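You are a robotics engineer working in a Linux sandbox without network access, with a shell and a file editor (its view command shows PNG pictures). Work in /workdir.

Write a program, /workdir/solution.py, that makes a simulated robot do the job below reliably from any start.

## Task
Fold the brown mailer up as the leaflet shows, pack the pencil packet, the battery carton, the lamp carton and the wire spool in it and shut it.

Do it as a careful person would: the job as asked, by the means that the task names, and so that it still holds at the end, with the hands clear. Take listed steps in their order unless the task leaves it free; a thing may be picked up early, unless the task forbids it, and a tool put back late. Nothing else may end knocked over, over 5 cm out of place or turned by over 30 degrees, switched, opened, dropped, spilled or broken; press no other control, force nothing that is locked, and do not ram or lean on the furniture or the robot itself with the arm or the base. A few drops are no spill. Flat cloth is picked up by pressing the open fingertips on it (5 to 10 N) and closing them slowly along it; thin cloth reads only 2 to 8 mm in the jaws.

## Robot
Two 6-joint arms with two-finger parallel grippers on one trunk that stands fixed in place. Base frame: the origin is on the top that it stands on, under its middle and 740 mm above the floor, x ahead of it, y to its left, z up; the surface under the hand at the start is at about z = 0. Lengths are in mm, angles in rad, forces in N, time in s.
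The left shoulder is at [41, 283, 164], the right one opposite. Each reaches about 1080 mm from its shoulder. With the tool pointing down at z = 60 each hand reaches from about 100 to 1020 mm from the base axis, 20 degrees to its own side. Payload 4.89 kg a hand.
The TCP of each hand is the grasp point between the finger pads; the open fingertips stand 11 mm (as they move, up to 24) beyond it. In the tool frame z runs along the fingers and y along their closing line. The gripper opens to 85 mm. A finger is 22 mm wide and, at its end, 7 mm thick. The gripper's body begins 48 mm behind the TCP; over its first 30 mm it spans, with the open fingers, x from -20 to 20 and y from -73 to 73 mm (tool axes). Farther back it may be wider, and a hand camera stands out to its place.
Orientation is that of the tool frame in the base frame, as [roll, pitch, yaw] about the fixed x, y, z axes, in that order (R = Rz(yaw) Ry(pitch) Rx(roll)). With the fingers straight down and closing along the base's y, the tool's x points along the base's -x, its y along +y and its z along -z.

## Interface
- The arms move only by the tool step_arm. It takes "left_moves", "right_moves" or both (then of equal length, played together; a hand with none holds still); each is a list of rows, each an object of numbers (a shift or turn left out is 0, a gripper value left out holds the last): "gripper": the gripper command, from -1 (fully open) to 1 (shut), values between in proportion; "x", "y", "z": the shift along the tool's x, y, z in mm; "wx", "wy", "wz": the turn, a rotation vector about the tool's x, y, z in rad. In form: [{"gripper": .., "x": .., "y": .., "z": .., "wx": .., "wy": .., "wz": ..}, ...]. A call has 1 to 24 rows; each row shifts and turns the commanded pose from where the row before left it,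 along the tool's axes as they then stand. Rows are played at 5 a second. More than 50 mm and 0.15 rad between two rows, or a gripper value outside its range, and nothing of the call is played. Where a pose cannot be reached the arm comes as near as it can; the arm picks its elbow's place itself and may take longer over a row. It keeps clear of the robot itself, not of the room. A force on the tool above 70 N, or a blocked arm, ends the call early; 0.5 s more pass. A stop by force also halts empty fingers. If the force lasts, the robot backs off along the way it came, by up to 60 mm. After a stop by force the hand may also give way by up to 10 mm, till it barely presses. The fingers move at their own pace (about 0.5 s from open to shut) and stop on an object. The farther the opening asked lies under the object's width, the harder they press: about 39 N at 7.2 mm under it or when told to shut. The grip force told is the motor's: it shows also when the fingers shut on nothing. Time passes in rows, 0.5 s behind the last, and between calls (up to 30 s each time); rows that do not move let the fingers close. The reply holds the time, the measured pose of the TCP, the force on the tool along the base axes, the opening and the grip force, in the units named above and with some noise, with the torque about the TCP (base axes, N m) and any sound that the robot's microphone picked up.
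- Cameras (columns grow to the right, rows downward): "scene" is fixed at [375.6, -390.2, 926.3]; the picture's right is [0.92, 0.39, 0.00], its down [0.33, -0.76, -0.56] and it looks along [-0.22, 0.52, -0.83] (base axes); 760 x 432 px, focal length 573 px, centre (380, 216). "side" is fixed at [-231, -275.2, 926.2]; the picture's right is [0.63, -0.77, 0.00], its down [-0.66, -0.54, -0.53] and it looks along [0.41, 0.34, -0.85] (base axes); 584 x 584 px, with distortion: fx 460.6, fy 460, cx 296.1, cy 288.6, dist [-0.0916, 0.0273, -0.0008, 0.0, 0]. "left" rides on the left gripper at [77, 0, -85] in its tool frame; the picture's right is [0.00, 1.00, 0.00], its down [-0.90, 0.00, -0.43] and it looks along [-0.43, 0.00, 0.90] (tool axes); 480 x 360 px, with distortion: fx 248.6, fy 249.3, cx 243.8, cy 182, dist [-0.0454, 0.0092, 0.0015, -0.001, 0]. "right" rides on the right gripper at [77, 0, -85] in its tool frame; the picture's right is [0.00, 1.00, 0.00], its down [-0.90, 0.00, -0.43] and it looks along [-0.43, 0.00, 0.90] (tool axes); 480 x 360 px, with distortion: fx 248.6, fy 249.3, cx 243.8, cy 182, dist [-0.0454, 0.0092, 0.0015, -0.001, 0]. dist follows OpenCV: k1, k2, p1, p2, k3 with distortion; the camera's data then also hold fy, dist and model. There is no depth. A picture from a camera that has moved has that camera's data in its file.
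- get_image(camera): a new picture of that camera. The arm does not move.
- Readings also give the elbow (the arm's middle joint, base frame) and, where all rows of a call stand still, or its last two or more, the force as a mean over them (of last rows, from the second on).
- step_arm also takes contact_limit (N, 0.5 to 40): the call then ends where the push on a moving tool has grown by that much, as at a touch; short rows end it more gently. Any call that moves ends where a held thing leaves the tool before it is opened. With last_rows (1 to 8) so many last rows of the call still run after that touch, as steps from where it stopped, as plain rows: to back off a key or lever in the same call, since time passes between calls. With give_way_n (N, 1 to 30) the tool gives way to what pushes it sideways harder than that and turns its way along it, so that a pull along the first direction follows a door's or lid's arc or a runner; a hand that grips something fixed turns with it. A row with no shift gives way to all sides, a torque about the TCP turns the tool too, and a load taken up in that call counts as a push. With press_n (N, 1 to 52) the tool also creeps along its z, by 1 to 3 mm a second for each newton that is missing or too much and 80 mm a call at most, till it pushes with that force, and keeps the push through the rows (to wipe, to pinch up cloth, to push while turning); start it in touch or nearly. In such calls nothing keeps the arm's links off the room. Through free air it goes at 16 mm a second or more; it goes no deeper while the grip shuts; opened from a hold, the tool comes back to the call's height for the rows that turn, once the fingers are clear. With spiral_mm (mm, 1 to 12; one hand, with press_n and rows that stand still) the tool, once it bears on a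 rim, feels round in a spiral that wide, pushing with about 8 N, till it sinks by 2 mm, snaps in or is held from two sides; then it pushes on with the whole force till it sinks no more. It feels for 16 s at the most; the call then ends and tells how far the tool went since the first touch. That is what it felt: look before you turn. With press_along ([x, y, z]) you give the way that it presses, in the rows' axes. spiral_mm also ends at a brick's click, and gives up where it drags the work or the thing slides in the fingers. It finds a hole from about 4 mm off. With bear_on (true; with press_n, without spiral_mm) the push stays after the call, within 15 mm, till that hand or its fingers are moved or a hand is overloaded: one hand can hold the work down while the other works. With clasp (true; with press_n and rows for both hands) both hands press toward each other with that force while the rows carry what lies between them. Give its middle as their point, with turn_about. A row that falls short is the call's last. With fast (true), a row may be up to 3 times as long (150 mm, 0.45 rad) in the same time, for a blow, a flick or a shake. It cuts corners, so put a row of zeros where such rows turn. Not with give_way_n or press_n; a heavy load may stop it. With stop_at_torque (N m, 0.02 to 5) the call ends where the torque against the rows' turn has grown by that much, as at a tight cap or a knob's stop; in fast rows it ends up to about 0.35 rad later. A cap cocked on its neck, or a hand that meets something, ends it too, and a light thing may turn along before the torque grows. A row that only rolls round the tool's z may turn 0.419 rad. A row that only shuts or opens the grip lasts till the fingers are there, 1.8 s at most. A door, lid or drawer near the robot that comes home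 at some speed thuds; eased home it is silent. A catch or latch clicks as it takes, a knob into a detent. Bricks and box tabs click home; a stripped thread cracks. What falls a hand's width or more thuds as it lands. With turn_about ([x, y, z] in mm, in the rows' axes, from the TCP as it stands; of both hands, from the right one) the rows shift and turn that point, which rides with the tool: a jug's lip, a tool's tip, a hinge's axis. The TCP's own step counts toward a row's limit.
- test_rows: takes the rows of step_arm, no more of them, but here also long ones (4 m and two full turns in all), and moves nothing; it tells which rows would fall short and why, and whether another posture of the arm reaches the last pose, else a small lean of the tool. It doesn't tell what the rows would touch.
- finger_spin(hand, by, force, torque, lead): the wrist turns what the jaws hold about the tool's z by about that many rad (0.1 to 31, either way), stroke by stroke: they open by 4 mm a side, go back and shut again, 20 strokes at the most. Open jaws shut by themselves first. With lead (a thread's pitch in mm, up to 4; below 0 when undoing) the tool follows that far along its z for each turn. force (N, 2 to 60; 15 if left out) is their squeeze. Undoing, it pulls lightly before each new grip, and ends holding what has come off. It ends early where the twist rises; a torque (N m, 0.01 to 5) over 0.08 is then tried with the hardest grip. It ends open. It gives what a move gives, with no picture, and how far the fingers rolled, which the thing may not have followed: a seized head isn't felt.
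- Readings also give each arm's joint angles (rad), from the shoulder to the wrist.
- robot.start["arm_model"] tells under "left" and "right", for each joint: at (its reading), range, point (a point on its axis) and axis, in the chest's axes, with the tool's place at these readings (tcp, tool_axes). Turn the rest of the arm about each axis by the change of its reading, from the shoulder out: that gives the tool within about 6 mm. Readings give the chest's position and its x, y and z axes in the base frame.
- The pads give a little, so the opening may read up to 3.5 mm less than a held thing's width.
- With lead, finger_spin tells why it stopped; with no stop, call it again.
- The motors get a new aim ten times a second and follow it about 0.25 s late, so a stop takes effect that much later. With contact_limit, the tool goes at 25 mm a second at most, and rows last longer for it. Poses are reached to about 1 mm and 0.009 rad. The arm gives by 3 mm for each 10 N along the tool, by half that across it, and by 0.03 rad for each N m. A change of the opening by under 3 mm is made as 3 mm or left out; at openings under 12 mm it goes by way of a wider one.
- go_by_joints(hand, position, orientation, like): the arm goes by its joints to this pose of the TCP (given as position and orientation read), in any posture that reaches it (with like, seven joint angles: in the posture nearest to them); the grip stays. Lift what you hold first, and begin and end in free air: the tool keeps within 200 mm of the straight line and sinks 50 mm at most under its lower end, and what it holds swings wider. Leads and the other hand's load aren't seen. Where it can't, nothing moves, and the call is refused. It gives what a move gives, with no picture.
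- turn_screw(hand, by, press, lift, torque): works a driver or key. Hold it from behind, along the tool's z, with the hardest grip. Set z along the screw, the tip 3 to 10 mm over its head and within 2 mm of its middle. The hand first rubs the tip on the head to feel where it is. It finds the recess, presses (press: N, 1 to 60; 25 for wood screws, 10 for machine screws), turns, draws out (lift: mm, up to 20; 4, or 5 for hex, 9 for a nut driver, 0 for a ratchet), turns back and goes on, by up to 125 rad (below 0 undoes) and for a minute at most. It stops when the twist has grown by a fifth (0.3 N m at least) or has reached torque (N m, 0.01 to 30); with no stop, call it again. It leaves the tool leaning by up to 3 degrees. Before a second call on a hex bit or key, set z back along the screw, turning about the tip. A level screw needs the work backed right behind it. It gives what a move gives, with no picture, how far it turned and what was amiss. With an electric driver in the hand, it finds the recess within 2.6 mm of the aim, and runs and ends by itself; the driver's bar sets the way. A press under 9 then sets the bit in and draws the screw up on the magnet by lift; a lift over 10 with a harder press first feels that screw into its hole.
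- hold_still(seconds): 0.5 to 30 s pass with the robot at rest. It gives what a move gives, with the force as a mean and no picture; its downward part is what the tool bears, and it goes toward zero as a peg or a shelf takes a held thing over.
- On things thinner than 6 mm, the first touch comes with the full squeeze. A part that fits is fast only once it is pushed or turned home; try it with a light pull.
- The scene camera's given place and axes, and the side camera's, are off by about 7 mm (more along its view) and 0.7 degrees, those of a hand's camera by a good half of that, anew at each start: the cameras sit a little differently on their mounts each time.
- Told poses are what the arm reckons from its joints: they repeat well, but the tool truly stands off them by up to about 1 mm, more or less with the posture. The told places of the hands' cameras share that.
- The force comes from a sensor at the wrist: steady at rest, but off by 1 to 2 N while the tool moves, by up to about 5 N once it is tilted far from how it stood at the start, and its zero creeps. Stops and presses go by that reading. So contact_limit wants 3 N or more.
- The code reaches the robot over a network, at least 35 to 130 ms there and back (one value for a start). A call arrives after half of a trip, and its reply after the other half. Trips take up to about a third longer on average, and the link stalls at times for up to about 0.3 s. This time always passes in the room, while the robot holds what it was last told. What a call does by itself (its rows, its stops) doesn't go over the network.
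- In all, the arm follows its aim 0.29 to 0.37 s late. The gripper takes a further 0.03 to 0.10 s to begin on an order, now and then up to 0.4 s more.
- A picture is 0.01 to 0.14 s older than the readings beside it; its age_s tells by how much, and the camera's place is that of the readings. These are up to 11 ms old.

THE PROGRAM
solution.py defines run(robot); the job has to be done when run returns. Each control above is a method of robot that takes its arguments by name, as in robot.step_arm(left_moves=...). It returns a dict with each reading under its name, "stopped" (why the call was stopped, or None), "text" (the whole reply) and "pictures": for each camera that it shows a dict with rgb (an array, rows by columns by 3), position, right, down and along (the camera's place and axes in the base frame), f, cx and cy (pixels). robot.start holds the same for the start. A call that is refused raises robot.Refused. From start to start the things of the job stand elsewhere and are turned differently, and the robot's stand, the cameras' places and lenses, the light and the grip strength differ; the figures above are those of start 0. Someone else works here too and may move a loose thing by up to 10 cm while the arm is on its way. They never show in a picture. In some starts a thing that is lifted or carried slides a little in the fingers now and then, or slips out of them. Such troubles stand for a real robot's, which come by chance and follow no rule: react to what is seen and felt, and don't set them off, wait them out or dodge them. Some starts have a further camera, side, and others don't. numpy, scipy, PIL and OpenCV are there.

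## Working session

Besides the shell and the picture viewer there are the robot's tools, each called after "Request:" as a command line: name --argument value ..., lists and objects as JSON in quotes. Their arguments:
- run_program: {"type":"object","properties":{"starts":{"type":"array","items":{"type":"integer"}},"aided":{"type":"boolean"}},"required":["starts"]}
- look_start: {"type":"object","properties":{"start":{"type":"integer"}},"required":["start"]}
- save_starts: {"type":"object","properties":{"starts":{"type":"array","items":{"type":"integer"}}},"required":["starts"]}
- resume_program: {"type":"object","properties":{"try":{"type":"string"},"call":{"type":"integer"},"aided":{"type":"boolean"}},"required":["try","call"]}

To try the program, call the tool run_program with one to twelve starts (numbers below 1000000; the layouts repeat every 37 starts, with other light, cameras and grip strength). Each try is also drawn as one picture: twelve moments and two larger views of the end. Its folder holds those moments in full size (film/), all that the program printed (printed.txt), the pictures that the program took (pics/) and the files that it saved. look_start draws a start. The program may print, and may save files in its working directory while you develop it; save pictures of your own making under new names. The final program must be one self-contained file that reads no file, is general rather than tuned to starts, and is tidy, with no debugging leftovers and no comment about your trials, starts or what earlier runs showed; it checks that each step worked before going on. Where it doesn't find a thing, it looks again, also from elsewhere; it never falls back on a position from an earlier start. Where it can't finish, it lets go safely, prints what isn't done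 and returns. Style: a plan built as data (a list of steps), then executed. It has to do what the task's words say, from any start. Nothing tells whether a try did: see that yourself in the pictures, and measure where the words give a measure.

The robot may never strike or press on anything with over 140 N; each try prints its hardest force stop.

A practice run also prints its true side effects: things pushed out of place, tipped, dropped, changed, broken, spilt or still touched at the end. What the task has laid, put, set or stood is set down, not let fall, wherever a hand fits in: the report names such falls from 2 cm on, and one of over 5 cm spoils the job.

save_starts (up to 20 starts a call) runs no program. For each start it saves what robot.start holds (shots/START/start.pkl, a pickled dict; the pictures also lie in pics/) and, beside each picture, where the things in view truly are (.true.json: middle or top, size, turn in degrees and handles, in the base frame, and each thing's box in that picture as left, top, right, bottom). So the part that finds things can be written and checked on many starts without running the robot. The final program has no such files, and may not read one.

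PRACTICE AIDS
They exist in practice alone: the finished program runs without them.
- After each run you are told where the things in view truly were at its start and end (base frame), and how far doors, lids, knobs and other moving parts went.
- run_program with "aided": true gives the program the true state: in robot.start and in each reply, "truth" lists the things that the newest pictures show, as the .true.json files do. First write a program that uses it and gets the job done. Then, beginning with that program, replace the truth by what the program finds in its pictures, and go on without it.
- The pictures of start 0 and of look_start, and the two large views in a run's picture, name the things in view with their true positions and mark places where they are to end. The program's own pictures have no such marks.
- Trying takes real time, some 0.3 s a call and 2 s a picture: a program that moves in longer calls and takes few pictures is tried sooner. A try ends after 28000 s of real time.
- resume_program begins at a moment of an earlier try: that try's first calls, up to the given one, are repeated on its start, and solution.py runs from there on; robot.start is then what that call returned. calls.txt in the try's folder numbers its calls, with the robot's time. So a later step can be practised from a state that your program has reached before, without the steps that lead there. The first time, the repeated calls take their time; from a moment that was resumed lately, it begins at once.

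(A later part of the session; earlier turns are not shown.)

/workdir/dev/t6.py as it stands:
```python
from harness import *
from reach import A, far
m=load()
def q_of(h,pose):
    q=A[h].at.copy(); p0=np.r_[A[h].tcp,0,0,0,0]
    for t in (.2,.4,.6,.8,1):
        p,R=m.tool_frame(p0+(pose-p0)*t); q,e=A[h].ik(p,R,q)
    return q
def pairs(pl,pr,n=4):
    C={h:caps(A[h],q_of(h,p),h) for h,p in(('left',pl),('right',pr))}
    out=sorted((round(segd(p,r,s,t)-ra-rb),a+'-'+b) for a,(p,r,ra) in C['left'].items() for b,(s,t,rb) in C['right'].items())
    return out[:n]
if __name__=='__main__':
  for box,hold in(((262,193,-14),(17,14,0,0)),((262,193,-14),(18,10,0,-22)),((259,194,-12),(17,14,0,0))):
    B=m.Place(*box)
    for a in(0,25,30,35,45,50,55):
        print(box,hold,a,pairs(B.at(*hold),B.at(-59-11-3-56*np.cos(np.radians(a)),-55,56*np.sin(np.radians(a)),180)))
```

```bash
cd /workdir && cat dev/localsim.py dev/harness.py dev/dry.py dev/kin.py dev/t17.py; cat dev/S
```

```text
import numpy as np, mujoco, pickle, cv2, json, glob
from scipy.spatial.transform import Rotation as Rot
from scipy.spatial import ConvexHull
from kin import Arm, rv
H=('left','right')
def mir(P): return [(u,-v) for u,v in P]
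def rect(u0,u1,v0,v1): return [(u0,v0),(u1,v0),(u1,v1),(u0,v1)]
FE=[(-62,94.5),(-62,146),(-64,148),(-103,148),(-116,124),(-117.5,94.5)]
BE=[(63,95),(63,146),(65,148.5),(105,148.5),(118.5,125),(120,95)]
WG=[(125.5,87),(128,98),(141,115),(158,129),(175,139.5),(211,139.5),(230,87)]
# name,parent,hinge point,axis,polygon,length
PAN=[('front wall','base',(-59,0),(0,1),rect(-119.5,-59,-93,93),186),
     ('back wall','base',(59.3,0),(0,-1),rect(59.3,122.4,-93.5,93.5),187),
     ('lid','back wall',(122.4,0),(0,-1),rect(122.4,237,-87,87),172),
     ('tuck flap','lid',(237,0),(0,-1),[(237,-80),(270,-80),(284,-74),(291,-58),(291,58),(284,74),(270,80),(237,80)],160)]
for n,s in (('left',1),('right',-1)):
    f=(lambda P:P) if s>0 else mir
    PAN+=[(n+' front ear','front wall',(-90,s*94.5),(s,0),f(FE),56),(n+' back ear','back wall',(91,s*95),(s,0),f(BE),56),
      (n+' lid wing','lid',(178,s*87),(s,0),f(WG),105),(n+' outer wall','base',(0,s*98.2),(s,0),f(rect(-60,60,98.2,161)),118),
      (n+' wall top',n+' outer wall',(0,s*161),(s,0),f(rect(-56,56,161,168.5)),112),
      (n+' inner wall',n+' wall top',(0,s*168.5),(s,0),f([(-56,168.5),(56,168.5),(54,228.5),(-54,228.5)]),112)]
ITEMS={'pencil packet':((94,32,17),(215,-165),-87,.03),'battery carton':((53,30,19),(153,-153),-95,.045),'lamp carton':((60,36,18),(90,-175),-84,.015),'wire spool':((40,40,19),(25,-157),-90,.02)}
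def S(a): return ' '.join('%.6g'%x for x in np.ravel(a))
def M(a): return S(np.array(a,float)/1000)
def xml(x,y,psi,kf):
    assets=[]
    def geom(n,poly,o):
        V=[(u-o[0],v-o[1],z) for u,v in poly for z in (-1.5,1.5)]
        area=ConvexHull(np.array(poly)).volume
        P=np.array(poly)
        if len(poly)==4 and abs(np.ptp(P[:,0])*np.ptp(P[:,1])-area)<1:
            c=P.mean(0)-o; g=f'type="box" pos="{M([c[0],c[1],0])}" size="{M([np.ptp(P[:,0])/2,np.ptp(P[:,1])/2,1.5])}"'
        else:
            assets.append(f'<mesh name="{n}" vertex="{M(V)}"/>'); g=f'type="mesh" mesh="{n}"'
        return f'<geom name="{n}" {g} mass="{area*0.46e-6}" rgba=".75 .58 .36 1" contype="1" conaffinity="7"/>'
    def kids(p,o):
        t=''
        for n,par,h,a,poly,L in PAN:
            if par==p:
                k=0.38*L/1000*kf
                t+=f'<body name="{n}" pos="{M([h[0]-o[0],h[1]-o[1],0])}"><joint name="{n}" axis="{a[0]} {a[1]} 0" stiffness="{k}" damping="{k*0.03}" frictionloss="{k*0.175}" solreffriction="0.004 1" solimpfriction="0.999 0.9999 0.001" armature="2e-5" range="-100 170" solreflimit="0.004 1" solimplimit="0.99 0.999 0.001"/>'+geom(n,poly,np.array(h))+kids(n,h)+'</body>'
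        return t
    q=Rot.from_rotvec([0,0,np.radians(psi)]).as_quat()[[3,0,1,2]]
    card=f'<body name="base" pos="{M([x,y,1.5])}" quat="{S(q)}"><freejoint/>'+geom('base',rect(-59,59.3,-98.2,98.2),np.zeros(2))+kids('base',(0,0))+'</body>'
    g='';eq='';act=''
    assets.append('<mesh name="palm" vertex="%s"/>'%M([(sx*15,sy*yy,z) for sx in(1,-1) for sy in(1,-1) for yy,z in((36,-98),(42,-80),(26,-50),(10,-47))]))
    for i,h in enumerate(H):
        c=f'contype="{8<<i}" conaffinity="1" priority="1" friction="0.7" rgba="{.25+.2*i} .25 {.45-.2*i} 1" mass="0.02"'
        fing=''
        for s,sn in((1,'a'),(-1,'b')):
            fing+=f'<body name="{h}{sn}" gravcomp="1"><joint name="{h}{sn}" type="slide" axis="0 {s} 0" range="0 0.0426" armature="0.3" damping="60"/>'
            for gn,sz in(('pad',(11,3.75,18.75)),('brk',(8,3,17)),('fol',(14,14,6))): fing+=f'<geom name="{h} {gn}{sn}" type="box" size="{M(sz)}" {c}/>'
            fing+='</body>'
            for gn,sz in(('lnk',(19,6,33)),('cpl',(12,6.5,28))): fing+=f'<geom name="{h} {gn}{sn}" type="box" size="{M(sz)}" {c}/>'
        g+=f'''<body name="{h}m" mocap="true" pos="0 0 {1+i}"/><body name="{h}f" pos="0 0 {1+i}" gravcomp="1"><freejoint/><inertial pos="0 0 0" mass="20" diaginertia="1 1 1"/>
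<body name="{h}g" gravcomp="1"><joint name="{h}x" type="slide" axis="1 0 0" stiffness="6700" damping="150" armature="0.5"/><joint name="{h}y" type="slide" axis="0 1 0" stiffness="6700" damping="150" armature="0.5"/><joint name="{h}z" type="slide" axis="0 0 1" stiffness="3300" damping="110" armature="0.5"/>
<geom name="{h} body" type="cylinder" size="0.038 0.03" pos="0 0 -0.125" {c}/><geom name="{h} wrist" type="cylinder" size="0.04 0.07" pos="0 0 -0.22" {c}/><geom name="{h} palm" type="mesh" mesh="palm" {c}/>
<geom name="{h} rear" type="box" size="0.0125 0.018 0.021" pos="-0.0425 0 -0.101" {c}/><geom name="{h} cam" type="box" size="0.014 0.018 0.013" pos="0.081 0 -0.096" euler="0 -25 0" {c}/><geom name="{h} stalk" type="box" size="0.02 0.005 0.005" pos="0.053 0 -0.109" euler="0 -25 0" {c}/>{fing}</body></body>'''
        eq+=f'<weld body1="{h}m" body2="{h}f" solref="0.01 1" solimp="0.99 0.999 0.001"/><joint joint1="{h}a" joint2="{h}b" solref="0.004 1"/>'
        act+=f'<position name="{h}" joint="{h}a" kp="21600" forcerange="-78 78"/>'
    for n,s in(('left',1),('right',-1)):
        eq+=f'<joint name="{n}0" joint1="{n} outer wall" polycoef="1.5708 0 0 0 0" active="false" solref="0.02 1"/><joint name="{n}1" joint1="{n} wall top" polycoef="1.5708 0 0 0 0" active="false" solref="0.02 1"/><joint name="{n}2" joint1="{n} inner wall" polycoef="1.5708 0 0 0 0" active="false" solref="0.02 1"/>'
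    it=''
    for n,(sz,p,yaw,m) in ITEMS.items():
        sh=f'type="cylinder" size="0.02 0.0095"' if 'spool' in n else f'type="box" size="{M(np.array(sz)/2)}"'
        it+=f'<body name="{n}" pos="{M([p[0],p[1],sz[2]/2])}" euler="0 0 {yaw}"><freejoint/><geom name="{n}" {sh} mass="{m}" condim="4" contype="1" conaffinity="7" rgba=".2 .6 .3 1"/></body>'
    return f'''<mujoco><option timestep="0.001" integrator="implicitfast" cone="elliptic" impratio="20" noslip_iterations="0"><flag midphase="disable" multiccd="enable"/></option>
<default><geom friction="0.42" solref="0.004 1" solimp="0.99 0.999 0.0005"/></default><asset>{''.join(assets)}</asset>
<worldbody><geom name="table" type="plane" size="1 1 1" contype="2" conaffinity="24"/>{card}{g}{it}</worldbody><equality>{eq}</equality><actuator>{act}</actuator></mujoco>'''
def segd(a,b,c,d):
    u,v,w=b-a,d-c,a-c; A,B,C,Dd,E=u@u+1e-9,u@v,v@v+1e-9,u@w,v@w; den=A*C-B*B
    s=np.clip((B*E-C*Dd)/den,0,1) if den>1e-6 else 0.
    t=np.clip((B*s+E)/C,0,1); s=np.clip((B*t-Dd)/A,0,1)
    return np.linalg.norm(w+s*u-t*v)
def caps(arm,q,h):
    p,R,P,A=arm.fk(q); n=(P[1]-P[0]); n/=np.linalg.norm(n); T=lambda *l:p+R@np.array(l,float)
    e=P[2]-131*n; w2=(P[5]-P[4])/100
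    return {'base':(P[0]-[0,0,164],P[0]+[0,0,20],66),'shoulder':(P[0],P[1]+20*n,60),'upper':(P[1],P[2],50),'elbow':(e+20*n,e+140*n,55),'fore':(e,P[3],38),
     'w1':(P[3]-20*n,P[3]+120*n,40),'w2':(P[4]-20*w2,P[4]+100*w2,40),'w3':(P[5]-20*R[:,2],T(0,0,-125),40),'cam':(T(80,-5,-97),T(80,5,-97),21),'rear':(T(-38,0,-110),T(-38,0,-92),20),
     'knuck':(T(0,-48,-68),T(0,48,-68),20),'fing':(T(0,0,-50),T(0,0,10),14)}
POLE={'pole':(np.array([0,0,80.]),np.array([-110,0,800.]),24),'polebase':(np.array([0,0,0.]),np.array([0,0,60.]),50),'bracket':(np.array([-70,0,90.]),np.array([30,0,90.]),28)}
def leaflets():
    L=[]
    for f in sorted(glob.glob('/workdir/shots/*/pics/000_side.true.json')):
        for t in json.load(open(f))['things']:
            if t['name']=='mailer leaflet': L.append((*t['centre'][:2],np.radians(t['yaw']+90)))
    return np.array(L)
LEAF=leaflets()
def leafd(P):
    d=P[:,None,:2]-LEAF[None,:,:2]; c,s=np.cos(LEAF[:,2]),np.sin(LEAF[:,2]); u=d[...,0]*c+d[...,1]*s; v=-d[...,0]*s+d[...,1]*c; z=P[:,2:3]
    t=np.clip(((u+96)*96+z*265)/(96**2+265**2),0,1); du=u+96-96*t; dz=z-265*t
    inside=(du>0)&(z<265)
    return np.hypot(np.where(inside,0,np.hypot(du,dz)),np.maximum(abs(v)-210,0)).min(1)
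SELF=[(a,b) for a in('w2','w3','cam','rear','knuck','fing') for b in('base','shoulder','upper')]+[('w1','base'),('w1','shoulder'),('cam','fore'),('w3','fore'),('cam','w1')]
def clearance(arms,q):
    C={h:caps(arms[h],q[h],h) for h in H}; out={}
    def put(k,v,n):
        if v<out.get(k,(1e9,))[0]: out[k]=(v,n)
    for a,(p,r,ra) in C['left'].items():
        for b,(s,t,rb) in C['right'].items():
            if np.abs(p+r-s-t).max()<900: put('arms',segd(p,r,s,t)-ra-rb,a+'-'+b)
    for h in H:
        c=C[h]
        for a,b in SELF: put('self',segd(*c[a][:2],*c[b][:2])-c[a][2]-c[b][2],h[0]+':'+a+'-'+b)
        for a,(p,r,ra) in c.items():
            if a in('base','shoulder'): continue
            for b,(s,t,rb) in POLE.items(): put('pole',segd(p,r,s,t)-ra-rb,h[0]+':'+a)
            put('leaf',leafd(np.linspace(p,r,5)).min()-ra,h[0]+':'+a)
            if a not in('fing','knuck'): put('table',min(p[2],r[2])-ra,h[0]+':'+a)
            put('wall',min(p[1],r[1])-ra+630,h[0]+':'+a)
            for pt in(p,r): put('shelf',np.hypot(max(405-pt[0],0),max(630-pt[2],0))-ra,h[0]+':'+a)
        mg=np.degrees(arms[h].margin(q[h])); put('joint',mg.min(),h[0]+':'+str(mg.argmin()))
        put('elbow',np.degrees(2.76-abs(q[h][2])),h[0])
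        put('wrist',np.degrees(min(abs(q[h][4]),np.pi-abs(q[h][4]))),h[0])
    return out
LIM=dict(card=15,wall=12,elbow=1.5,arms=25,self=20,pole=20,leaf=15,table=15,shelf=20,joint=4,wrist=15)
class Refused(Exception): pass
class LocalRobot:
    Refused=Refused
    def __init__(s,x,y,psi,start=0,kf=1,seed=None,err=0,check=True):
        s.m=m=mujoco.MjModel.from_xml_string(xml(x,y,psi,kf)); s.d=d=mujoco.MjData(m); s.check=check
        st=pickle.load(open(f'/workdir/shots/{start}/start.pkl','rb')); s.rng=np.random.default_rng(seed)
        s.arms={h:Arm(st['arm_model'][h]) for h in H}; s.q={h:s.arms[h].at.copy() for h in H}
        s.cmd={h:(np.array(st[h+'_position']),Rot.from_euler('xyz',st[h+'_orientation']).as_matrix()) for h in H}
        s.act={h:s.cmd[h] for h in H}; s.gap={h:85.2 for h in H}; s.gapa=dict(s.gap); s.err=err; s.off={h:s.rng.uniform(-1,1,3)*err for h in H}
        s.J={n:m.joint(n) for n,*_ in PAN}; s.adr=np.array([j.qposadr[0] for j in s.J.values()]); s.smax=np.zeros(len(PAN)); s.k=np.array([j.stiffness[0] for j in s.J.values()]); s.broken=np.zeros(len(PAN),bool); s.frames=[]; s.touch={}; s.worst={}; s.sound=[]; s.film=None; s.peak={h:0 for h in H}
        for h in H:
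            a=m.body(h+'f').jntadr[0]; a=m.jnt_qposadr[a]; d.qpos[a:a+3]=(s.cmd[h][0]+s.off[h])/1000; d.qpos[a+3:a+7]=Rot.from_matrix(s.cmd[h][1]).as_quat()[[3,0,1,2]]
            d.joint(h+'a').qpos=d.joint(h+'b').qpos=0.0426
        s.w0={h:-1 for h in H}; s.tick(s.cmd); s.start=s.reply(); s.start['arm_model']=st['arm_model']; s.start['pictures']={}
    def shape(s,h):
        w=s.d.joint(h+'a').qpos[0]*2000
        if abs(w-s.w0[h])<0.05: return
        s.w0[h]=w; m=s.m; dy=37-(85.4-w)/2; jz=-77.8+np.sqrt(57.5**2-dy*dy); tip=jz+44.5; jy=13.2+dy
        an=np.radians(-7+46*(85.4-w)/85.4); top=np.array([30.6+31.8*np.cos(an),-83.8+31.8*np.sin(an)])
        for sg,n in((1,'a'),(-1,'b')):
            for g,p in(('pad',(3.75,tip-18.75)),('brk',(10.3,tip-21)),('fol',(16,jz-2))): m.geom(f'{h} {g}{n}').pos=np.array([0,sg*p[0],p[1]])/1000
            for g,a,b in(('lnk',np.array([13.2,-77.8]),np.array([jy,jz])),('cpl',top,np.array([jy+18,jz-6.5]))):
                c=(a+b)/2; t=-sg*np.arctan2(*(b-a)); G=m.geom(f'{h} {g}{n}'); G.pos=np.array([0,sg*c[0],c[1]])/1000; G.quat=[np.cos(t/2),np.sin(t/2),0,0]
        m.geom_sameframe[:]=0
    def force(s,h):
        d=s.d; return s.act[h][1]@np.array([d.joint(h+'x').qpos[0]*6700,d.joint(h+'y').qpos[0]*6700,d.joint(h+'z').qpos[0]*3300])
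    def tick(s,aim):
        m,d=s.m,s.d
        for i,h in enumerate(H):
            p,R=s.act[h]; e=R.T@aim[h][1]; w=np.array([e[2,1]-e[1,2],e[0,2]-e[2,0],e[1,0]-e[0,1]])/2
            s.act[h]=(p+(aim[h][0]-p)*0.09,R@rv(w*0.09)); d.mocap_pos[i]=(s.act[h][0]+s.off[h])/1000; mujoco.mju_mat2Quat(d.mocap_quat[i],s.act[h][1].ravel())
            s.gapa[h]+=np.clip(s.gap[h]-s.gapa[h],-1.7,1.7); d.ctrl[i]=(s.gapa[h] if s.gapa[h]>0.1 else -7)/2000; s.shape(h)
        mujoco.mj_step(m,d,10)
        th=np.degrees(d.qpos[s.adr]); sp=np.degrees(m.qpos_spring[s.adr]); Y=30.7+0.613*s.smax
        s.broken|=abs(th)>14.5; m.jnt_stiffness[[j.id for j in s.J.values()]]=s.k*np.where(s.broken,1,5.8)
        f=th-sp>Y; new=np.where(f,th-Y,sp); over=new>s.smax; new=np.where(over,(th-30.7)/1.613,new); new=np.where(f,np.maximum(new,sp),sp)
        new=np.minimum(new,th+np.maximum(Y/2,30)); s.smax=np.maximum(s.smax,new); m.qpos_spring[s.adr]=np.radians(new)
        for n,sg in(('left',1),('right',-1)):
            if not d.eq_active[m.equality(n+'0').id] and d.joint(n+' inner wall').qpos[0]+d.joint(n+' wall top').qpos[0]>2.9:
                b=d.body(n+' inner wall'); B=d.body('base'); t=B.xmat.reshape(3,3).T@(b.xpos+b.xmat.reshape(3,3)@[0,sg*.06,0]-B.xpos)*1000
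                if abs(sg*t[1]-90.7)<1.5 and abs(d.joint(n+' outer wall').qpos[0]-1.57)<0.1:
                    for k in '012': d.eq_active[m.equality(n+k).id]=1
                    s.sound.append('a click')
        if round(d.time*100)%5==0:
            for h in H: s.peak[h]=max(s.peak[h],np.linalg.norm(s.force(h)))
            for g1,g2 in d.contact.geom:
                a,b=m.geom(g1).name,m.geom(g2).name
                if (m.geom_contype[g1]>=8)!=(m.geom_contype[g2]>=8):
                    if m.geom_contype[g2]>=8: a,b=b,a
                    s.touch.setdefault(b,set()).add(a[0]+a.split()[1][:3])
        if s.film is not None and round(d.time*100)%20==0: s.film.append(s.snap())
    def snap(s): return (s.d.time,s.d.geom_xpos.copy(),s.d.geom_xmat.copy(),dict(s.q))
    def angles(s): return {n:np.degrees(s.d.qpos[j.qposadr[0]]) for n,j in s.J.items()}
    def truth(s):
        T=[]
        for n,b in [('brown mailer','base')]+[(n,n) for n in ITEMS]:
            B=s.d.body(b); R=B.xmat.reshape(3,3)
            T.append(dict(name=n,centre=list(B.xpos*1000),yaw=np.degrees(np.arctan2(R[1,0],R[0,0]))-(90 if b=='base' else 0),tilt=np.degrees(np.arccos(min(1,R[2,2])))))
        return T+[dict(name='brown mailer '+n,now=a) for n,a in s.angles().items()]
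    def reply(s,stopped=None):
        r=dict(stopped=stopped,clock=s.d.time,truth=s.truth(),text='\n'.join('sound: '+x for x in s.sound),pictures={}); s.sound=[]
        for h in H:
            B=s.d.body(h+'g'); r[h+'_position']=list(B.xpos*1000-s.off[h]); r[h+'_orientation']=list(Rot.from_matrix(B.xmat.reshape(3,3)).as_euler('xyz'))
            r[h+'_force']=list(s.force(h)); r[h+'_gripper_width']=s.d.joint(h+'a').qpos[0]*2000; r[h+'_finger_force']=abs(s.d.actuator_force[H.index(h)])/2
        return r
    def kin(s):
        for h in H:
            s.q[h],e=s.arms[h].ik(*s.cmd[h],s.q[h])
            if e>0.003: s.worst['IK']=(-1,h)
        pts=[]
        for n,par,hg,a,poly,L in PAN[2:4]:
            B=s.d.body(n); P=np.array(poly,float)-hg; P=np.vstack([P+(np.roll(P,1,0)-P)*t for t in(0,.25,.5,.75)]); pts.append(B.xpos*1000+np.c_[P,0*P[:,0]]@B.xmat.reshape(3,3).T)
        pts=np.vstack(pts); cl=clearance(s.arms,s.q)
        for h in H:
            c=caps(s.arms[h],s.q[h],h)
            for n in('fore','w1','w2'):
                a,b,r=c[n]; t=np.clip((pts-a)@(b-a)/((b-a)@(b-a)),0,1); dd=np.linalg.norm(pts-a-t[:,None]*(b-a),axis=1).min()-r
                if dd<cl.get('card',(1e9,))[0]: cl['card']=(dd,h[0]+':'+n)
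        for k,v in cl.items():
            if v[0]<s.worst.get(k,(LIM[k],))[0]: s.worst[k]=v
    def step_arm(s,left_moves=None,right_moves=None,contact_limit=None):
        rows=dict(left=left_moves,right=right_moves); n=max(len(r or []) for r in rows.values()); assert 1<=n<=24 and all(r is None or len(r)==n for r in rows.values())
        f0={h:s.force(h) for h in H}; stopped=None
        for i in range(n):
            a=dict(s.cmd); dl={}
            for h in H:
                r=rows[h][i] if rows[h] else {}
                t=np.array([r.get(k,0) for k in 'xyz']); w=np.array([r.get(k,0) for k in('wx','wy','wz')]); assert t@t<=2500.1 and w@w<=0.02251,(t,w)
                dl[h]=(a[h][1]@t,w)
                if 'gripper' in r: assert -1<=r['gripper']<=1; s.gap[h]=(1-r['gripper'])*42.6
            N=20 if not contact_limit else max(20,int(max(np.linalg.norm(dl[h][0]) for h in H)*4))
            for k in range(1,N+1):
                s.cmd={h:(a[h][0]+dl[h][0]*k/N,a[h][1]@rv(dl[h][1]*k/N)) for h in H}; s.tick(s.cmd)
                for h in H:
                    if contact_limit and rows[h] and np.linalg.norm(s.force(h)-f0[h])>contact_limit:
                        stopped=f'stopped in row {i+1}: the force on the tool changed by as much as was asked'; f=s.force(h)-f0[h]
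                        s.cmd[h]=(s.d.body(h+'g').xpos*1000-s.off[h]-f/np.linalg.norm(f)*0.3,s.cmd[h][1])
                    if np.linalg.norm(s.force(h))>70: stopped='stopped: force above 70 N'
                if stopped: break
            if s.check and any(np.abs(dl[h][0]).max()+np.abs(dl[h][1]).max()>0 for h in H): s.kin()
            if stopped: break
        if stopped:
            for h in H:
                if not(contact_limit and rows[h]): s.cmd[h]=(s.d.body(h+'g').xpos*1000-s.off[h],s.cmd[h][1])
        for k in range(70): s.tick(s.cmd)
        return s.reply(stopped)
    def hold_still(s,seconds):
        for k in range(int(seconds*100)): s.tick(s.cmd)
        return s.reply()
    def get_image(s,camera): return dict(truth=s.truth(),pictures={},stopped=None,text='')
    def report(s):
        t=' '.join(f"{k}<{','.join(sorted(v))}>" for k,v in s.touch.items()); w=' '.join(f'{k}={v[0]:.0f}({v[1]})' for k,v in s.worst.items()); pk='F%.0f/%.0f'%tuple(s.peak.values())
        s.touch={}; s.worst={}; s.peak={h:0 for h in H}; return pk+' '+t+('  !! '+w if w else '')
    def save(s): return pickle.dumps(({k:v for k,v in s.__dict__.items() if k not in('J','film')}))
    @staticmethod
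    def load(b):
        s=LocalRobot.__new__(LocalRobot); s.__dict__.update(pickle.loads(b)); s.J={n:s.m.joint(n) for n,*_ in PAN}; s.film=None; s.start=dict(s.start,**s.reply()); return s
    def draw(s,snap,at,az,el,scale=1.1,W=400,Hh=330,arms=False):
        t,X,R,q=snap; m=s.m; az,el=np.radians(az),np.radians(el)
        f=-np.array([np.cos(az)*np.cos(el),np.sin(az)*np.cos(el),np.sin(el)]); r=np.cross(f,[0,0,1]); r/=np.linalg.norm(r); C=np.array([r,np.cross(f,r),f])
        im=np.full((Hh,W,3),235,np.uint8); zb=np.full((Hh,W),1e9); ids=np.zeros((Hh,W),int); objs=[]
        ring=np.array([(np.cos(a),np.sin(a)) for a in np.arange(12)*np.pi/6])
        for g in range(1,m.ngeom):
            sz=m.geom_size[g]
            if m.geom_type[g]==6: V=np.array([(a,b,c) for a in(1,-1) for b in(1,-1) for c in(1,-1)])*sz
            elif m.geom_type[g]==5: V=np.array([(*(p*sz[0]),c*sz[1]) for p in ring for c in(1,-1)])
            else: k=m.geom_dataid[g]; V=m.mesh_vert[m.mesh_vertadr[k]:m.mesh_vertadr[k]+m.mesh_vertnum[k]]
            objs.append(((V@R[g].reshape(3,3).T+X[g])*1000,m.geom_rgba[g][:3]*255))
        if arms:
            ico=np.array([(a,b,c) for a in(1,0,-1) for b in(1,0,-1) for c in(1,0,-1) if a or b or c],float); ico/=np.linalg.norm(ico,axis=1)[:,None]
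            for h in H:
                for n,(a,b,rr) in list(caps(s.arms[h],q[h],h).items())[:7]+list(POLE.items()): objs.append((np.vstack([a+ico*rr,b+ico*rr]),np.array([170,190,210])))
        for k,(V,col) in enumerate(objs):
            P=(V-at)@C.T*scale+[W/2,Hh/2,0]; E=ConvexHull(P).equations
            x0,y0=np.maximum(np.floor(P.min(0)[:2]).astype(int),0); x1,y1=np.minimum(np.ceil(P.max(0)[:2]).astype(int),[W,Hh])
            if x1<=x0 or y1<=y0: continue
            mask=np.zeros((Hh,W),np.uint8); cv2.fillConvexPoly(mask,cv2.convexHull((P[:,:2]*16).astype(np.int32)),1,shift=4)
            E=np.unique(E[E[:,2]<-0.02].round(5),axis=0); xx,yy=np.meshgrid(np.arange(x0,x1),np.arange(y0,y1))
            Z=-(xx[...,None]*E[:,0]+yy[...,None]*E[:,1]+E[:,3])/E[:,2]; i=Z.argmax(-1); z=Z.max(-1); sl=np.s_[y0:y1,x0:x1]
            ok=(mask[sl]>0)&(z<zb[sl]); zb[sl][ok]=z[ok]; ids[sl][ok]=k+1; im[sl][ok]=np.clip((0.75+0.45*(E[:,:3]@[-.4,-.6,-.7]))[i][ok][:,None]*col,0,255)
        im[1:][ids[1:]!=ids[:-1]]=40; im[:,1:][ids[:,1:]!=ids[:,:-1]]=40
        cv2.putText(im,'%.1f'%t,(4,14),0,.45,(200,0,0)); return im[:,:,::-1]
import sys,time,os; sys.path.insert(0,'/workdir/dev')
from localsim import *
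import types
np.set_printoptions(precision=1,suppress=True,linewidth=200)
def load():
    m=types.ModuleType('main'); src=''.join(open('/workdir/dev/'+f).read() for f in('motion.py','steps.py','devjob.py')); exec(compile(src,'main','exec'),m.__dict__); return m
def sheet(r,times=None,n=12,az=-90,el=8,at=None,scale=.9,cols=4,name='a',arms=False,t0=0,t1=1e9,W=400,Hh=330):
    F=[f for f in r.film if t0<=f[0]<=t1]; T=np.array([f[0] for f in F])
    if times is None: times=np.linspace(T[0],T[-1],n)
    ims=[]
    for t in times:
        f=F[np.argmin(abs(T-t))]; c=f[1][r.m.geom('base').id]*1000+np.array(at if at is not None else [60,0,120.])
        for a,e in zip(np.atleast_1d(az),np.atleast_1d(el)): ims.append(r.draw(f,c,a,e,scale,W,Hh,arms=arms))
    while len(ims)%cols: ims.append(ims[0]*0)
    cv2.imwrite(f'/workdir/tmp/{name}.png',np.vstack([np.hstack(ims[i:i+cols]) for i in range(0,len(ims),cols)]))
def store(name,r,job): pickle.dump((r.save(),job.hands.pose,(*job.box.xy,job.box.angle)),open(f'/workdir/tmp/{name}.st','wb'))
def restore(m,name):
    b,pose,box=pickle.load(open(f'/workdir/tmp/{name}.st','rb')); r=LocalRobot.load(b); job=m.DevJob(r); job.hands.pose=pose; job.box=m.Place(*box); r.film=[]; r.report(); return r,job
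from t6 import *
class Dry:
    """kinematics only"""
    def __init__(s,m,box,left,right):
        s.box=box; s.hands=s; s.m=m; s.pose=dict(left=np.array(left,float),right=np.array(right,float)); s.q={h:q_of(h,s.pose[h]) for h in H}; s.worst={}; s.out=[]; s.pressing=set(); s.extra=None
    def move(s,step=45,touch=None,**paths):
        for goals in zip(*paths.values()):
            n=max(s.m.Hands.rows_needed(s.pose[h],g,45) for h,g in zip(paths,goals)); a=dict(s.pose)
            for k in range(1,n+1):
                for h,g in zip(paths,goals):
                    s.pose[h]=a[h]+(g-a[h])*k/n; s.q[h],e=A[h].ik(*s.m.tool_frame(s.pose[h]),s.q[h])
                    if e>.003: s.worst['IK']=(-1,h)
                cl=clearance(A,s.q)
                if s.extra is not None:
                    for h in H:
                        c=caps(A[h],s.q[h],h)
                        for nm in('fore','w1','w2'):
                            p,b,r=c[nm]; t=np.clip((s.extra-p)@(b-p)/((b-p)@(b-p)),0,1); dd=np.linalg.norm(s.extra-p-t[:,None]*(b-p),axis=1).min()-r
                            if dd<cl.get('card',(1e9,))[0]: cl['card']=(dd,h[0]+':'+nm)
                for key,v in cl.items():
                    if v[0]<s.worst.get(key,(LIM[key],))[0]: s.worst[key]=v
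    def travel(s,over,**g): s.m.Hands.travel(s,over,**g)
    def lift(s,h,z): s.m.Hands.lift(s,h,z)
    def grip(s,h,*a): s.pose[h]=np.r_[s.pose[h][:6],0]
    def press(s,h,*a): s.move(**{h:[s.m.resting(s.m.raised(s.pose[h],3))]}); return 0
    def opening(s,h): return 3
    def note(s,t=''):
        if s.worst: s.out.append(t[:14]+': '+' '.join(f'{k}={v[0]:.0f}({v[1]})' for k,v in s.worst.items()))
        s.worst={}
import numpy as np, pickle
from scipy.spatial.transform import Rotation as Rot
def rv(w):
    t=np.sqrt(w@w)
    if t<1e-12: return np.eye(3)
    k=w/t; K=np.array([[0,-k[2],k[1]],[k[2],0,-k[0]],[-k[1],k[0],0]])
    return np.eye(3)+np.sin(t)*K+(1-np.cos(t))*K@K
IDX=[0,1,3,4,5,6]
class Arm:
    def __init__(s,m,chest=(0,0,164)):
        s.at=np.array(m['at'])[IDX]; s.rng=np.array(m['range'])[IDX]
        s.pt=np.array(m['point'])[IDX]+chest; s.ax=np.array(m['axis'])[IDX]; s.ax/=np.linalg.norm(s.ax,axis=1)[:,None]
        s.tcp=np.array(m['tcp'])+chest; s.R=Rot.from_matrix(np.array(m['tool_axes']).T).as_matrix()
    def fk(s,q):
        R=np.eye(3);t=np.zeros(3);P=[];A=[]
        for i in range(6):
            P.append(R@s.pt[i]+t);A.append(R@s.ax[i])
            Q=rv(s.ax[i]*(q[i]-s.at[i])); t=R@(s.pt[i]-Q@s.pt[i])+t; R=R@Q
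        return R@s.tcp+t,R@s.R,np.array(P),np.array(A)
    def ik(s,p,R,q,it=60):
        q=np.array(q,float)
        for k in range(it):
            p1,R1,P,A=s.fk(q); e=np.r_[(p-p1)/300,Rot.from_matrix(R@R1.T).as_rotvec()]
            if e@e<1e-9: break
            J=np.vstack([np.cross(A,p1-P).T/300,A.T])
            d=np.linalg.solve(J.T@J+1e-4*np.eye(6),J.T@e); m=abs(d).max()
            q+=d*min(1,0.3/m)
        return q,np.sqrt(e@e)
    def margin(s,q): return np.minimum(q-s.rng[:,0],s.rng[:,1]-q)
if __name__=='__main__':
    d=pickle.load(open('/workdir/shots/0/start.pkl','rb'))
    np.set_printoptions(precision=2,suppress=True)
    D=np.diag([-1.,1,-1])
    for h in ('left','right'):
        a=Arm(d['arm_model'][h])
        for p in [(100,200,10),(50,200,10),(0,200,10),(100,280,10),(200,200,10),(200,100,10),(300,100,10),(30,-150,10)]:
            q,e=a.ik(np.array(p,float),D,a.at)
            print(h,p,q,round(e,4),a.margin(q).min().round(2),a.fk(q)[2][2:].round(0).tolist())
from dry import *
T=m.TABLE
j=Dry(m,None,T.at(516,221,290),T.at(535,-167,290))
PARK=dict(left=T.at(400,400,290),right=T.at(400,-120,290))
j.move(left=[T.at(400,260,290)],right=[PARK['right']]); j.move(left=[PARK['left']]); j.note('out')
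V=dict(right=[T.at(215,150,280,0,(15,0)),T.at(230,190,260,90),T.at(240,130,250,170,(-10,0))],left=[T.at(230,200,280,0,(15,0)),T.at(230,110,260,-90),T.at(250,170,250,-165,(-10,0))])
for h in('left','right'):
    for p in V[h]: j.move(**{h:[p]}); j.note(h[0]+str(p[3]))
    j.move(**{h:[PARK[h]]}); j.note('park')
print(*j.out,sep='\n')
def lookpose(B,h): s=m.SIDE[h]; return B.at(-25,s*150,170)
for nm,B,holders in (('wall',m.WALL_PLACE,dict(left=[(17,13,3,-12,(4,10)),(2,48,3),(0,90,120)],right=[(2,-142,3)])),('pack',m.PACK_PLACE,dict(right=[(0,-94.5,25)])),('shut',m.SHUT_PLACE,dict(right=[(0,-94.5,25)],left=[(-10,102,58,-90,(0,24))]))):
    for h,L in holders.items():
        for p in L:
            o=m.other(h); j=Dry(m,B,**{h:B.at(*p),o:lookpose(B,o)}); j.move(**{o:[lookpose(B,o)]}); j.note('x'); print(nm,h,p,j.out)
#!/bin/bash
# strip of film frames of the newest run
cd /workdir; ls $(ls -d runs/* | tail -1)/film
```

```bash
cd /workdir && for d in runs/061*; do echo "=== $d"; cut -c1-190 $d/log.txt | tail -32; done; nproc; free -g
```

```text
=== runs/061_start0
31.2 == start (96 219 2|-36 t0)  L[0 0 0] R[0 1 0]  
CHECK start call 17
38.8 dragged [26.  3.] (118 220 2|-35 t0)  L[0 0 0] R[0 0 0]  
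40.9 == slide (118 220 2|-35 t0)  L[0 0 0] R[ 0  1 -1]  
CHECK slide call 24
57.4 bite 1.6 shift 1.5 (117 220 2|-35 t0) tf=1 L[ 7 -5  0] R[ 0  0 19]  
59.2 rubbed (117 220 2|-35 t0) tf=23 L[ 7 -5 -1] R[ 0  0 19]  
61.1 rubbed (117 220 2|-35 t0) tf=7 L[0 0 0] R[ 0  0 19]  
61.1 flap lifted (117 220 2|-35 t0) tf=7 L[0 0 0] R[ 0  0 19]  
63.5 flap pushed (117 220 2|-35 t0) tf=7 L[0 0 0] R[ 0  0 19]  
65.2 == flap (117 220 2|-35 t0) tf=7 L[0 0 0] R[ 0  0 19]  
CHECK flap call 39
71.3 flap gripped 0.0 (117 220 2|-35 t0) tf=6 L[0 0 0] R[ 0  0 19]  
76.2 placed (117 220 2|-35 t0) tf=6 L[0 0 0] R[ 1 -1  1]  
81.8 lid up (117 220 2|-35 t0) tf=6 L[0 0 0] R[ 0 -2 12]  
84.0 slid down (117 220 2|-35 t0) tf=6 L[0 0 0] R[ 0 -2 12]  
85.1 first (117 220 2|-35 t0) tf=6 L[0 0 0] R[ 0 -2 13]  
TROUBLE the left fingers shut to 0 mm ["left joints allow a turn about the tool's z of: [1.571, -4.538]"]
86.1 trouble (117 220 2|-35 t0) tf=6 L[0 0 1] R[ 0 -2 12]  
=== runs/061_start1
97.5 slid down (114 203 2|-11 t0) tf=14 l=87 L[ 1 -1  2] R[-2  0 13]  
103.2 first (114 203 2|-11 t0) tf=3 l=89 L[ 2 -1  3]w3.2/11 R[-3  0 14]  
113.5 lid gripped 3.2 (114 203 2|-11 t0) tf=2 l=89 L[ 1 -3  0]w3.2/39 R[-3  0 14]  
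114.4 == lid (114 203 2|-11 t0) tf=2 l=88 bw=1 L[3 0 3]w3.2/39 R[-3  1 -2]  
CHECK lid call 62
120.3 at wall place (262 196 2|-14 t0) tf=3 l=86 bw=1 L[-1 -1  1]w3.2/39 R[-1 -1 18]  
125.2 over (262 197 2|-13 t0) tf=-3 bw=122 l=-40 L[ 2 -4  5]w3.2/40 R[-2 -1 18]  
129.6 pressed (257 199 2|-14 t0) l=-56 rbe=-17 bw=146 L[-1 -2 44]w2.7/39 R[-1  1  0]  
133.9 back (262 197 2|-14 t0) tf=1 l=-13 rbe=-8 L[0 1 0]w2.7/39 R[-1  1  0]  
135.7 let go (262 197 2|-14 t0) tf=12 rbe=-8 l=-14 bw=74 L[-1  1  0] R[-1  1  0]  
135.7 == back (262 197 2|-14 t0) tf=12 rbe=-8 l=-14 bw=74 L[-1  1  0] R[-1  1  0]  
CHECK back call 71
140.4 look back off [-0.  4.] 0 (262 197 2|-14 t0) tf=12 rbe=-8 l=-14 bw=74 L[0 0 0] R[0 0 0]  
155.1 held (262 197 2|-14 t0) bw=73 lbe=-8 l=-14 rbe=-8 L[ 6 -1 38] R[0 0 0]  
165.7 bite 3.7 shift 2.3 (262 197 2|-14 t0) bw=73 lbe=-8 l=-14 rbe=-8 L[ 6 -1 37] R[-13   4   0]  
167.5 rubbed (262 197 2|-14 t0) bw=73 fw=22 lbe=-8 l=-14 rbe=-8 L[ 6 -1 37] R[-13   3   1]  
169.4 rubbed (262 197 2|-14 t0) bw=73 fw=52 lbe=-8 l=-14 rbe=-8 L[ 6 -1 37] R[-13   2  10]  
172.8 wall pushed (262 197 2|-14 t0) rfe=-27 fw=148 bw=73 rbe=-8 lfe=-27 lbe=-8 l=-14 L[ 6 -1 37] R[-12   0  24]  
178.7 wall left (262 197 2|-13 t0) bw=73 fw=76 rfe=-15 lbe=-8 l=-14 lfe=-15 rbe=-8 L[ 6 -1 37] R[0 0 0]  
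185.8 look front off [ 2. -0.] 1 (262 197 2|-13 t0) bw=73 fw=76 lbe=-8 l=-14 lfe=-15 rbe=-8 L[ 5  0 38] R[0 0 0]  
185.8 == front (262 197 2|-13 t0) bw=73 fw=76 lbe=-8 l=-14 lfe=-15 rbe=-8 L[ 5  0 38] R[0 0 0]  
CHECK front call 100
203.1 ear pushed (260 197 2|-13 t0) rfe=157 fw=73 bw=73 lbe=-8 lfe=-15 rbe=-8 L[ 0 -1 27] R[ 0 -1  0]  
206.5 ear left (260 197 2|-13 t0) bw=73 fw=70 lbe=-8 lfe=-15 rfe=80 l=-14 L[ 0 -1 27] R[-1  0  0]  
217.0 ear pushed (260 197 2|-13 t0) rbe=165 bw=68 fw=70 rfe=80 lbe=-8 lfe=-14 l=-14 L[ 0 -1 27] R[-1  0  1]  
220.3 ear left (260 197 2|-13 t0) bw=67 fw=70 lbe=-8 lfe=-14 rfe=80 L[ 0 -1 27] R[0 0 0]  
222.5 look rears off [-2. -0.] 0 (260 197 2|-13 t0) bw=67 fw=70 lbe=-8 lfe=-14 l=-14 rfe=80 L[ 0 -1 27] R[0 0 0]  
222.5 == rears (260 197 2|-13 t0) bw=67 fw=70 lbe=-8 lfe=-14 l=-14 rfe=80 L[ 0 -1 27] R[0 0 0]  
CHECK rears call 114
231.6 look rears off [-1. -0.] 0 (259 197 2|-13 t0) rwt=1 rfe=80 bw=67 fw=70 lfe=-14 L[ 0 -1 -1] R[ 0 -2 28]  
TROUBLE the left hand fell short of its pose ["left hand out of reach, approached as far as the arm can: row 7 (row 7: the arm would meet the robot's body; short by 18.0 mm and 0.0 rad)", "l
233.9 trouble (259 198 2|-13 t0) rwt=1 lfe=-14 rfe=80 fw=70 L[-2  0  0] R[ 0 -2 28]  
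=== runs/061_start19
145.3 rubbed (261 198 2|-14 t0) bw=74 fw=22 lbe=-8 l=-14 rbe=-8 L[ 7 -3 35] R[-12   4   0]  
147.3 rubbed (261 198 2|-14 t0) bw=74 fw=53 lbe=-8 l=-14 rbe=-8 L[ 7 -3 35] R[-11   0   8]  
150.7 wall pushed (261 198 2|-14 t0) rfe=-27 fw=148 bw=74 rbe=-8 lfe=-27 lbe=-8 l=-14 L[ 7 -3 35] R[-8 -2 25]  
156.7 wall left (261 198 2|-14 t0) bw=74 fw=76 rfe=-16 lbe=-8 l=-14 lfe=-16 rbe=-8 L[ 6 -3 35] R[0 0 0]  
163.8 look front off [1. 0.] 0 (261 198 2|-14 t0) bw=74 fw=76 lbe=-8 l=-14 lfe=-16 rbe=-8 L[ 6 -3 36] R[0 0 1]  
163.8 == front (261 198 2|-14 t0) bw=74 fw=76 lbe=-8 l=-14 lfe=-16 rbe=-8 L[ 6 -3 36] R[0 0 1]  
CHECK front call 87
182.7 ear pushed (259 198 2|-14 t0) rfe=158 fw=73 bw=73 lbe=-8 lfe=-16 rbe=-8 L[ 1  2 31] R[ 2 -2  1]  
186.1 ear left (259 198 2|-14 t0) bw=73 fw=71 lbe=-8 lfe=-16 rfe=80 l=-14 L[ 0  1 31] R[1 0 0]  
196.7 ear pushed (259 198 2|-14 t0) rbe=162 bw=69 fw=71 rfe=80 lbe=-8 lfe=-16 L[ 0  1 31] R[ 0 -1  2]  
200.1 ear left (259 198 2|-14 t0) bw=67 fw=71 lbe=-8 lfe=-16 rbe=83 rfe=80 L[ 0  1 31] R[1 0 1]  
202.3 look rears off [-2. -0.] 0 (259 198 2|-14 t0) bw=67 fw=71 lbe=-8 lfe=-16 l=-14 rbe=83 L[ 0  1 31] R[ 0 -1  0]  
202.3 == rears (259 198 2|-14 t0) bw=67 fw=71 lbe=-8 lfe=-16 l=-14 rbe=83 L[ 0  1 31] R[ 0 -1  0]  
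CHECK rears call 103
212.5 look rears off [-1. -0.] 0 (258 198 2|-14 t0) rwt=1 rbe=83 rfe=80 bw=67 fw=71 lfe=-16 L[0 0 0] R[-1  2 28]  
218.8 ear pushed (258 198 2|-14 t0) lfe=162 rwt=1 rfe=80 rbe=83 fw=72 bw=67 L[1 1 1] R[-1  2 28]  
222.0 ear left (258 198 2|-14 t0) rwt=1 rbe=83 rfe=80 lfe=82 lbe=-8 L[0 0 0] R[-1  2 28]  
233.6 ear pushed (258 198 2|-14 t0) lbe=158 rwt=1 rbe=83 rfe=80 bw=72 lfe=82 L[0 1 1] R[-1  1 28]  
237.0 ear left (258 198 2|-14 t0) rwt=1 rbe=83 rfe=80 lbe=80 lfe=82 L[0 0 0] R[-1  1 28]  
239.2 look ears off [0. 0.] 0 (258 198 2|-14 t0) rwt=1 rbe=83 rfe=80 bw=68 fw=70 lfe=82 L[0 0 0] R[ 0  1 28]  
239.2 == ears (258 198 2|-14 t0) rwt=1 rbe=83 rfe=80 bw=68 fw=70 lfe=82 L[0 0 0] R[ 0  1 28]  
CHECK ears call 120
248.3 look ears off [ 0. -1.] 0 (258 197 2|-14 t0) lfe=82 lbe=80 fw=70 bw=68 l=-14 rbe=82 L[-3 -1 29] R[1 0 0]  
261.7 bite 5.0 shift 0.5 (258 198 2|-14 t0) lfe=82 lbe=80 fw=70 bw=68 rfe=80 L[-2 -1 29] R[ 0 -9  1]  
263.5 rubbed (258 198 2|-14 t0) riw=11 lfe=82 lbe=80 rwt=11 fw=70 bw=68 rfe=80 L[-2  0 29] R[ -3 -10   2]  
265.1 rubbed (258 198 2|-14 t0) riw=29 lfe=82 lbe=80 fw=70 bw=68 rwt=13 rfe=80 L[-2  0 28] R[ -3 -12   7]  
265.1 side lifted 0.5 (258 198 2|-14 t0) riw=29 lfe=82 lbe=80 fw=70 bw=68 rwt=13 rfe=80 L[-2  0 28] R[ -3 -12   7]  
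266.5 (0, 52, 58, 12, 0, 90) (258 198 2|-14 t0) riw=34 lfe=82 lbe=80 fw=70 bw=68 rwt=12 row=1 rfe=80 L[-2  0 29] R[ 0 -3  1]  
267.7 (0, 58, 48, 22, 0, 90) (258 198 2|-14 t0) riw=57 lfe=82 lbe=80 fw=70 bw=68 rwt=1 rfe=80 L[-2  0 29] R[ -3 -15  22]  
268.9 (0, 64, 36, 28, 0, 90) (258 198 2|-14 t0) riw=67 lfe=82 lbe=80 fw=70 rwt=-2 bw=68 rfe=80 L[-2  0 29] R[ -9 -26  54]  
TROUBLE stopped in row 2 (right hand): the force on the tool passed its limit at 80 N (the readings are from after the stop); the commanded pose is now the measured one ["right joints allow 
270.0 trouble (260 203 2|-14 t0) riw=32 lfe=82 lbe=80 fw=70 bw=68 rwt=1 rfe=80 L[-1  0  0] R[ 2 -1  1]  
=== runs/061_start4
40.4 dragged [79. 47.] (113 207 2|-34 t0)  L[ 0 -1  0] R[0 0 0]  
42.5 == slide (113 207 2|-34 t0)  L[ 0 -1  0] R[ 0  0 -1]  
CHECK slide call 24
61.1 bite 3.4 shift 2.5 (113 207 2|-34 t0) tf=1 L[ 7 -5  0] R[-2  0 21]  
62.9 rubbed (112 207 2|-34 t0) tf=23 L[ 8 -4 -1] R[-4  2 20]  
64.8 rubbed (112 207 2|-34 t0) tf=51 L[ 8 -4  5] R[-3  2 20]  
64.8 flap lifted (112 207 2|-34 t0) tf=51 L[ 8 -4  5] R[-3  2 20]  
67.2 flap pushed (111 207 2|-33 t0) tf=101 L[ 2 -4  0] R[-5  4 20]  
68.9 == flap (111 207 2|-33 t0) tf=49 L[0 0 0] R[-5  3 20]  
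CHECK flap call 41
75.0 flap gripped 3.2 (113 207 2|-34 t0) tf=89 L[-4  4  3]w3.2/17 R[-1  3 20]  
79.9 placed (115 201 2|-12 t0) tf=89 l=1 L[0 0 0]w2.8/16 R[0 0 0]  
85.6 lid up (114 201 2|-11 t0) tf=2 l=88 L[4 2 1]w3.2/17 R[-2 -2 13]  
88.6 slid down (113 201 2|-11 t0) tf=15 l=86 L[2 0 2] R[-2 -1 12]  
94.4 first (113 201 2|-11 t0) tf=6 l=88 L[ 2 -1  3]w4.4/4 R[-2 -1 12]  
110.3 lid gripped 12.4 (113 201 2|-11 t0) tf=15 l=86 L[1 0 0] R[-2 -1 12]  
111.2 == lid (70 200 2|-7 t0) tf=24 l=62 bw=2 L[0 0 0] R[-1  0  0]  
CHECK lid call 57
117.1 at wall place (206 216 2|-14 t0) tf=34 bw=2 l=54 L[0 0 0]w2.8/8 R[-2 -1 20]  
122.0 over (207 216 2|-14 t0) tf=-21 bw=26 l=75 L[3 2 0]w3.2/7 R[-1  0 20]  
JUMP 63 brown mailer [207.0, 216.0, 2.0] -104.0 [157.0, 228.0, 6.0] -104.0 {'right': array([209.,  88.,  55.])}
JUMP 64 brown mailer [157.0, 228.0, 6.0] -104.0 [110.0, 237.0, 12.0] -103.0 {'left': array([272., 237., 120.])}
126.3 pressed (110 237 12|-13 t10) rlw=-4 tf=19 l=71 bw=10 L[ 5 -1 11]w3.2/7 R[-2  1  0]  
JUMP 65 brown mailer [110.0, 237.0, 12.0] -103.0 [201.0, 218.0, 14.0] -104.0 {'left': array([376., 211., 158.])}
130.7 back (201 218 14|-14 t6) tf=2 l=48 rlw=-1 bw=12 L[ 1  0 -1]w2.8/8 R[-1  1  1]  
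JUMP 66 brown mailer [201.0, 218.0, 14.0] -104.0 [200.0, 218.0, 2.0] -104.0 {'left': array([409., 203., 240.])}
132.4 let go (200 218 2|-14 t0) rlw=-1 tf=3 bw=12 l=49 fw=1 L[1 1 0] R[-1  1  1]  
132.4 == back (200 218 2|-14 t0) rlw=-1 tf=3 bw=12 l=49 fw=1 L[1 1 0] R[-1  1  1]  
CHECK back call 66
137.2 look back off [-65.   9.] 0 (200 218 2|-14 t0) rlw=-1 tf=3 l=49 bw=12 L[ 0 -1  0] R[0 1 0]  
TROUBLE the right hand fell short of its pose ['right hand out of reach, approached as far as the arm can: row 18 (row 18: the arm would meet the other arm; short by 2.0 mm and 0.087 rad)', 
141.6 trouble (200 218 2|-14 t0) fw=1 tf=3 bw=12 L[ 0 -1  0] R[0 0 0]  
2
               total        used        free      shared  buff/cache   available
Mem:               3           0           3           0           0           3
Swap:              0           0           0
```

```bash
cd /workdir && sed -n 41,58p runs/061_start4/calls.txt | cut -c1-400; ls runs/061_start4; grep -h "gripped\|first" runs/0[2-6]*/log.txt | cut -c1-150 | tail -60
```

```text
41 68.9 s step_arm
42 72.9 s step_arm
43 75.0 s step_arm
44 77.2 s step_arm
45 79.9 s step_arm
46 81.3 s step_arm
47 82.5 s step_arm
48 85.6 s step_arm
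49 88.6 s step_arm
50 94.4 s step_arm
51 95.3 s step_arm
52 96.5 s step_arm
53 102.2 s step_arm
54 103.4 s step_arm
55 109.1 s step_arm
56 110.3 s step_arm
57 111.2 s step_arm
58 113.6 s step_arm
003_l_cal.pkl
005_l_cal.pkl
007_l_cal.pkl
012_r_cal.pkl
014_r_cal.pkl
016_r_cal.pkl
023_r_survey.pkl
068_r_back.pkl
back.state
calls.txt
film
film.png
flap.state
lid.state
log.txt
pics
printed.txt
slide.state
solution.py
start.state
46.6 flap gripped 3.3 (69 223 2|-14 t0) tf=90 L[-2  1 -1]w3.3/40 R[ 3 -2 20]  
65.6 first (115 199 2|-12 t0) tf=2 l=89 L[2 0 3]w3.3/17 R[-1 -3 12]  
75.9 lid gripped 2.7 (115 199 2|-12 t0) tf=1 l=89 L[1 0 0]w2.7/40 R[ 0 -3 12]  
340.3 gripped (262 193 2|-14 t0) rwt=69 riw=111 row=90 rfe=90 fw=83 bw=83 lfe=75 lbe=74 L[0 1 0] R[1 0 0]w9.3/45  
342.3 gripped (260 194 2|-14 t0) rwt=85 riw=96 row=90 rfe=90 fw=87 bw=87 lfe=75 lbe=74 L[0 0 0] R[0 0 0]w9.6/44  
441.9 gripped pencil packet (245 60 2|-18 t0)  L[1 0 0] R[1 0 0]w31.2/45  
445.9 gripped pencil packet (245 60 6|-18 t4) tf=15 l=-14 L[0 0 0]w31.2/45 R[1 0 0]  
464.3 gripped battery carton (245 60 2|-18 t0) tf=15 L[0 0 0]w30.0/45 R[0 0 0]  
491.9 gripped lamp carton (245 56 2|-18 t0) tf=15 l=-13 L[0 0 0]w35.1/44 R[ 0  0 -1]  
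510.4 gripped wire spool (245 55 2|-18 t0) tf=15 l=-13 L[0 1 0]w39.9/45 R[0 0 0]  
531.4 gripped (245 56 2|-18 t0) l=-13 L[0 0 1] R[0 0 0]w9.6/45  
443.9 gripped pencil packet (271 106 2|-6 t0) tf=15 l=-12 L[0 0 0]w31.2/44 R[ 1  0 -1]  
463.6 gripped battery carton (271 106 2|-6 t0) tf=15 l=-12 L[1 0 0]w30.0/45 R[0 0 0]  
491.6 gripped lamp carton (272 103 2|-6 t0) tf=15 l=-12 L[0 0 0]w35.1/45 R[ 0  0 -1]  
510.5 gripped wire spool (272 103 2|-6 t0) tf=15 l=-12 L[-1  0  0]w39.9/44 R[ 0 -1  0]  
71.3 flap gripped 0.0 (117 220 2|-35 t0) tf=6 L[0 0 0] R[ 0  0 19]  
85.1 first (117 220 2|-35 t0) tf=6 L[0 0 0] R[ 0 -2 13]  
82.7 flap gripped 3.2 (72 209 2|1 t0) tf=89 L[-6 -2  4]w3.2/38 R[-1  4 18]  
103.2 first (114 203 2|-11 t0) tf=3 l=89 L[ 2 -1  3]w3.2/11 R[-3  0 14]  
113.5 lid gripped 3.2 (114 203 2|-11 t0) tf=2 l=89 L[ 1 -3  0]w3.2/39 R[-3  0 14]  
76.6 flap gripped 3.2 (74 188 2|18 t0) tf=89 L[-4 -6  4]w3.2/38 R[ 1  5 18]  
93.2 first (114 203 2|-11 t0) tf=1 l=89 L[1 0 1]w3.2/39 R[-1 -1 14]  
94.2 lid gripped 3.2 (114 203 2|-12 t0) tf=1 l=89 L[1 0 0]w3.2/39 R[ 0 -2 15]  
75.0 flap gripped 3.2 (113 207 2|-34 t0) tf=89 L[-4  4  3]w3.2/17 R[-1  3 20]  
94.4 first (113 201 2|-11 t0) tf=6 l=88 L[ 2 -1  3]w4.4/4 R[-2 -1 12]  
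110.3 lid gripped 12.4 (113 201 2|-11 t0) tf=15 l=86 L[1 0 0] R[-2 -1 12]  
```

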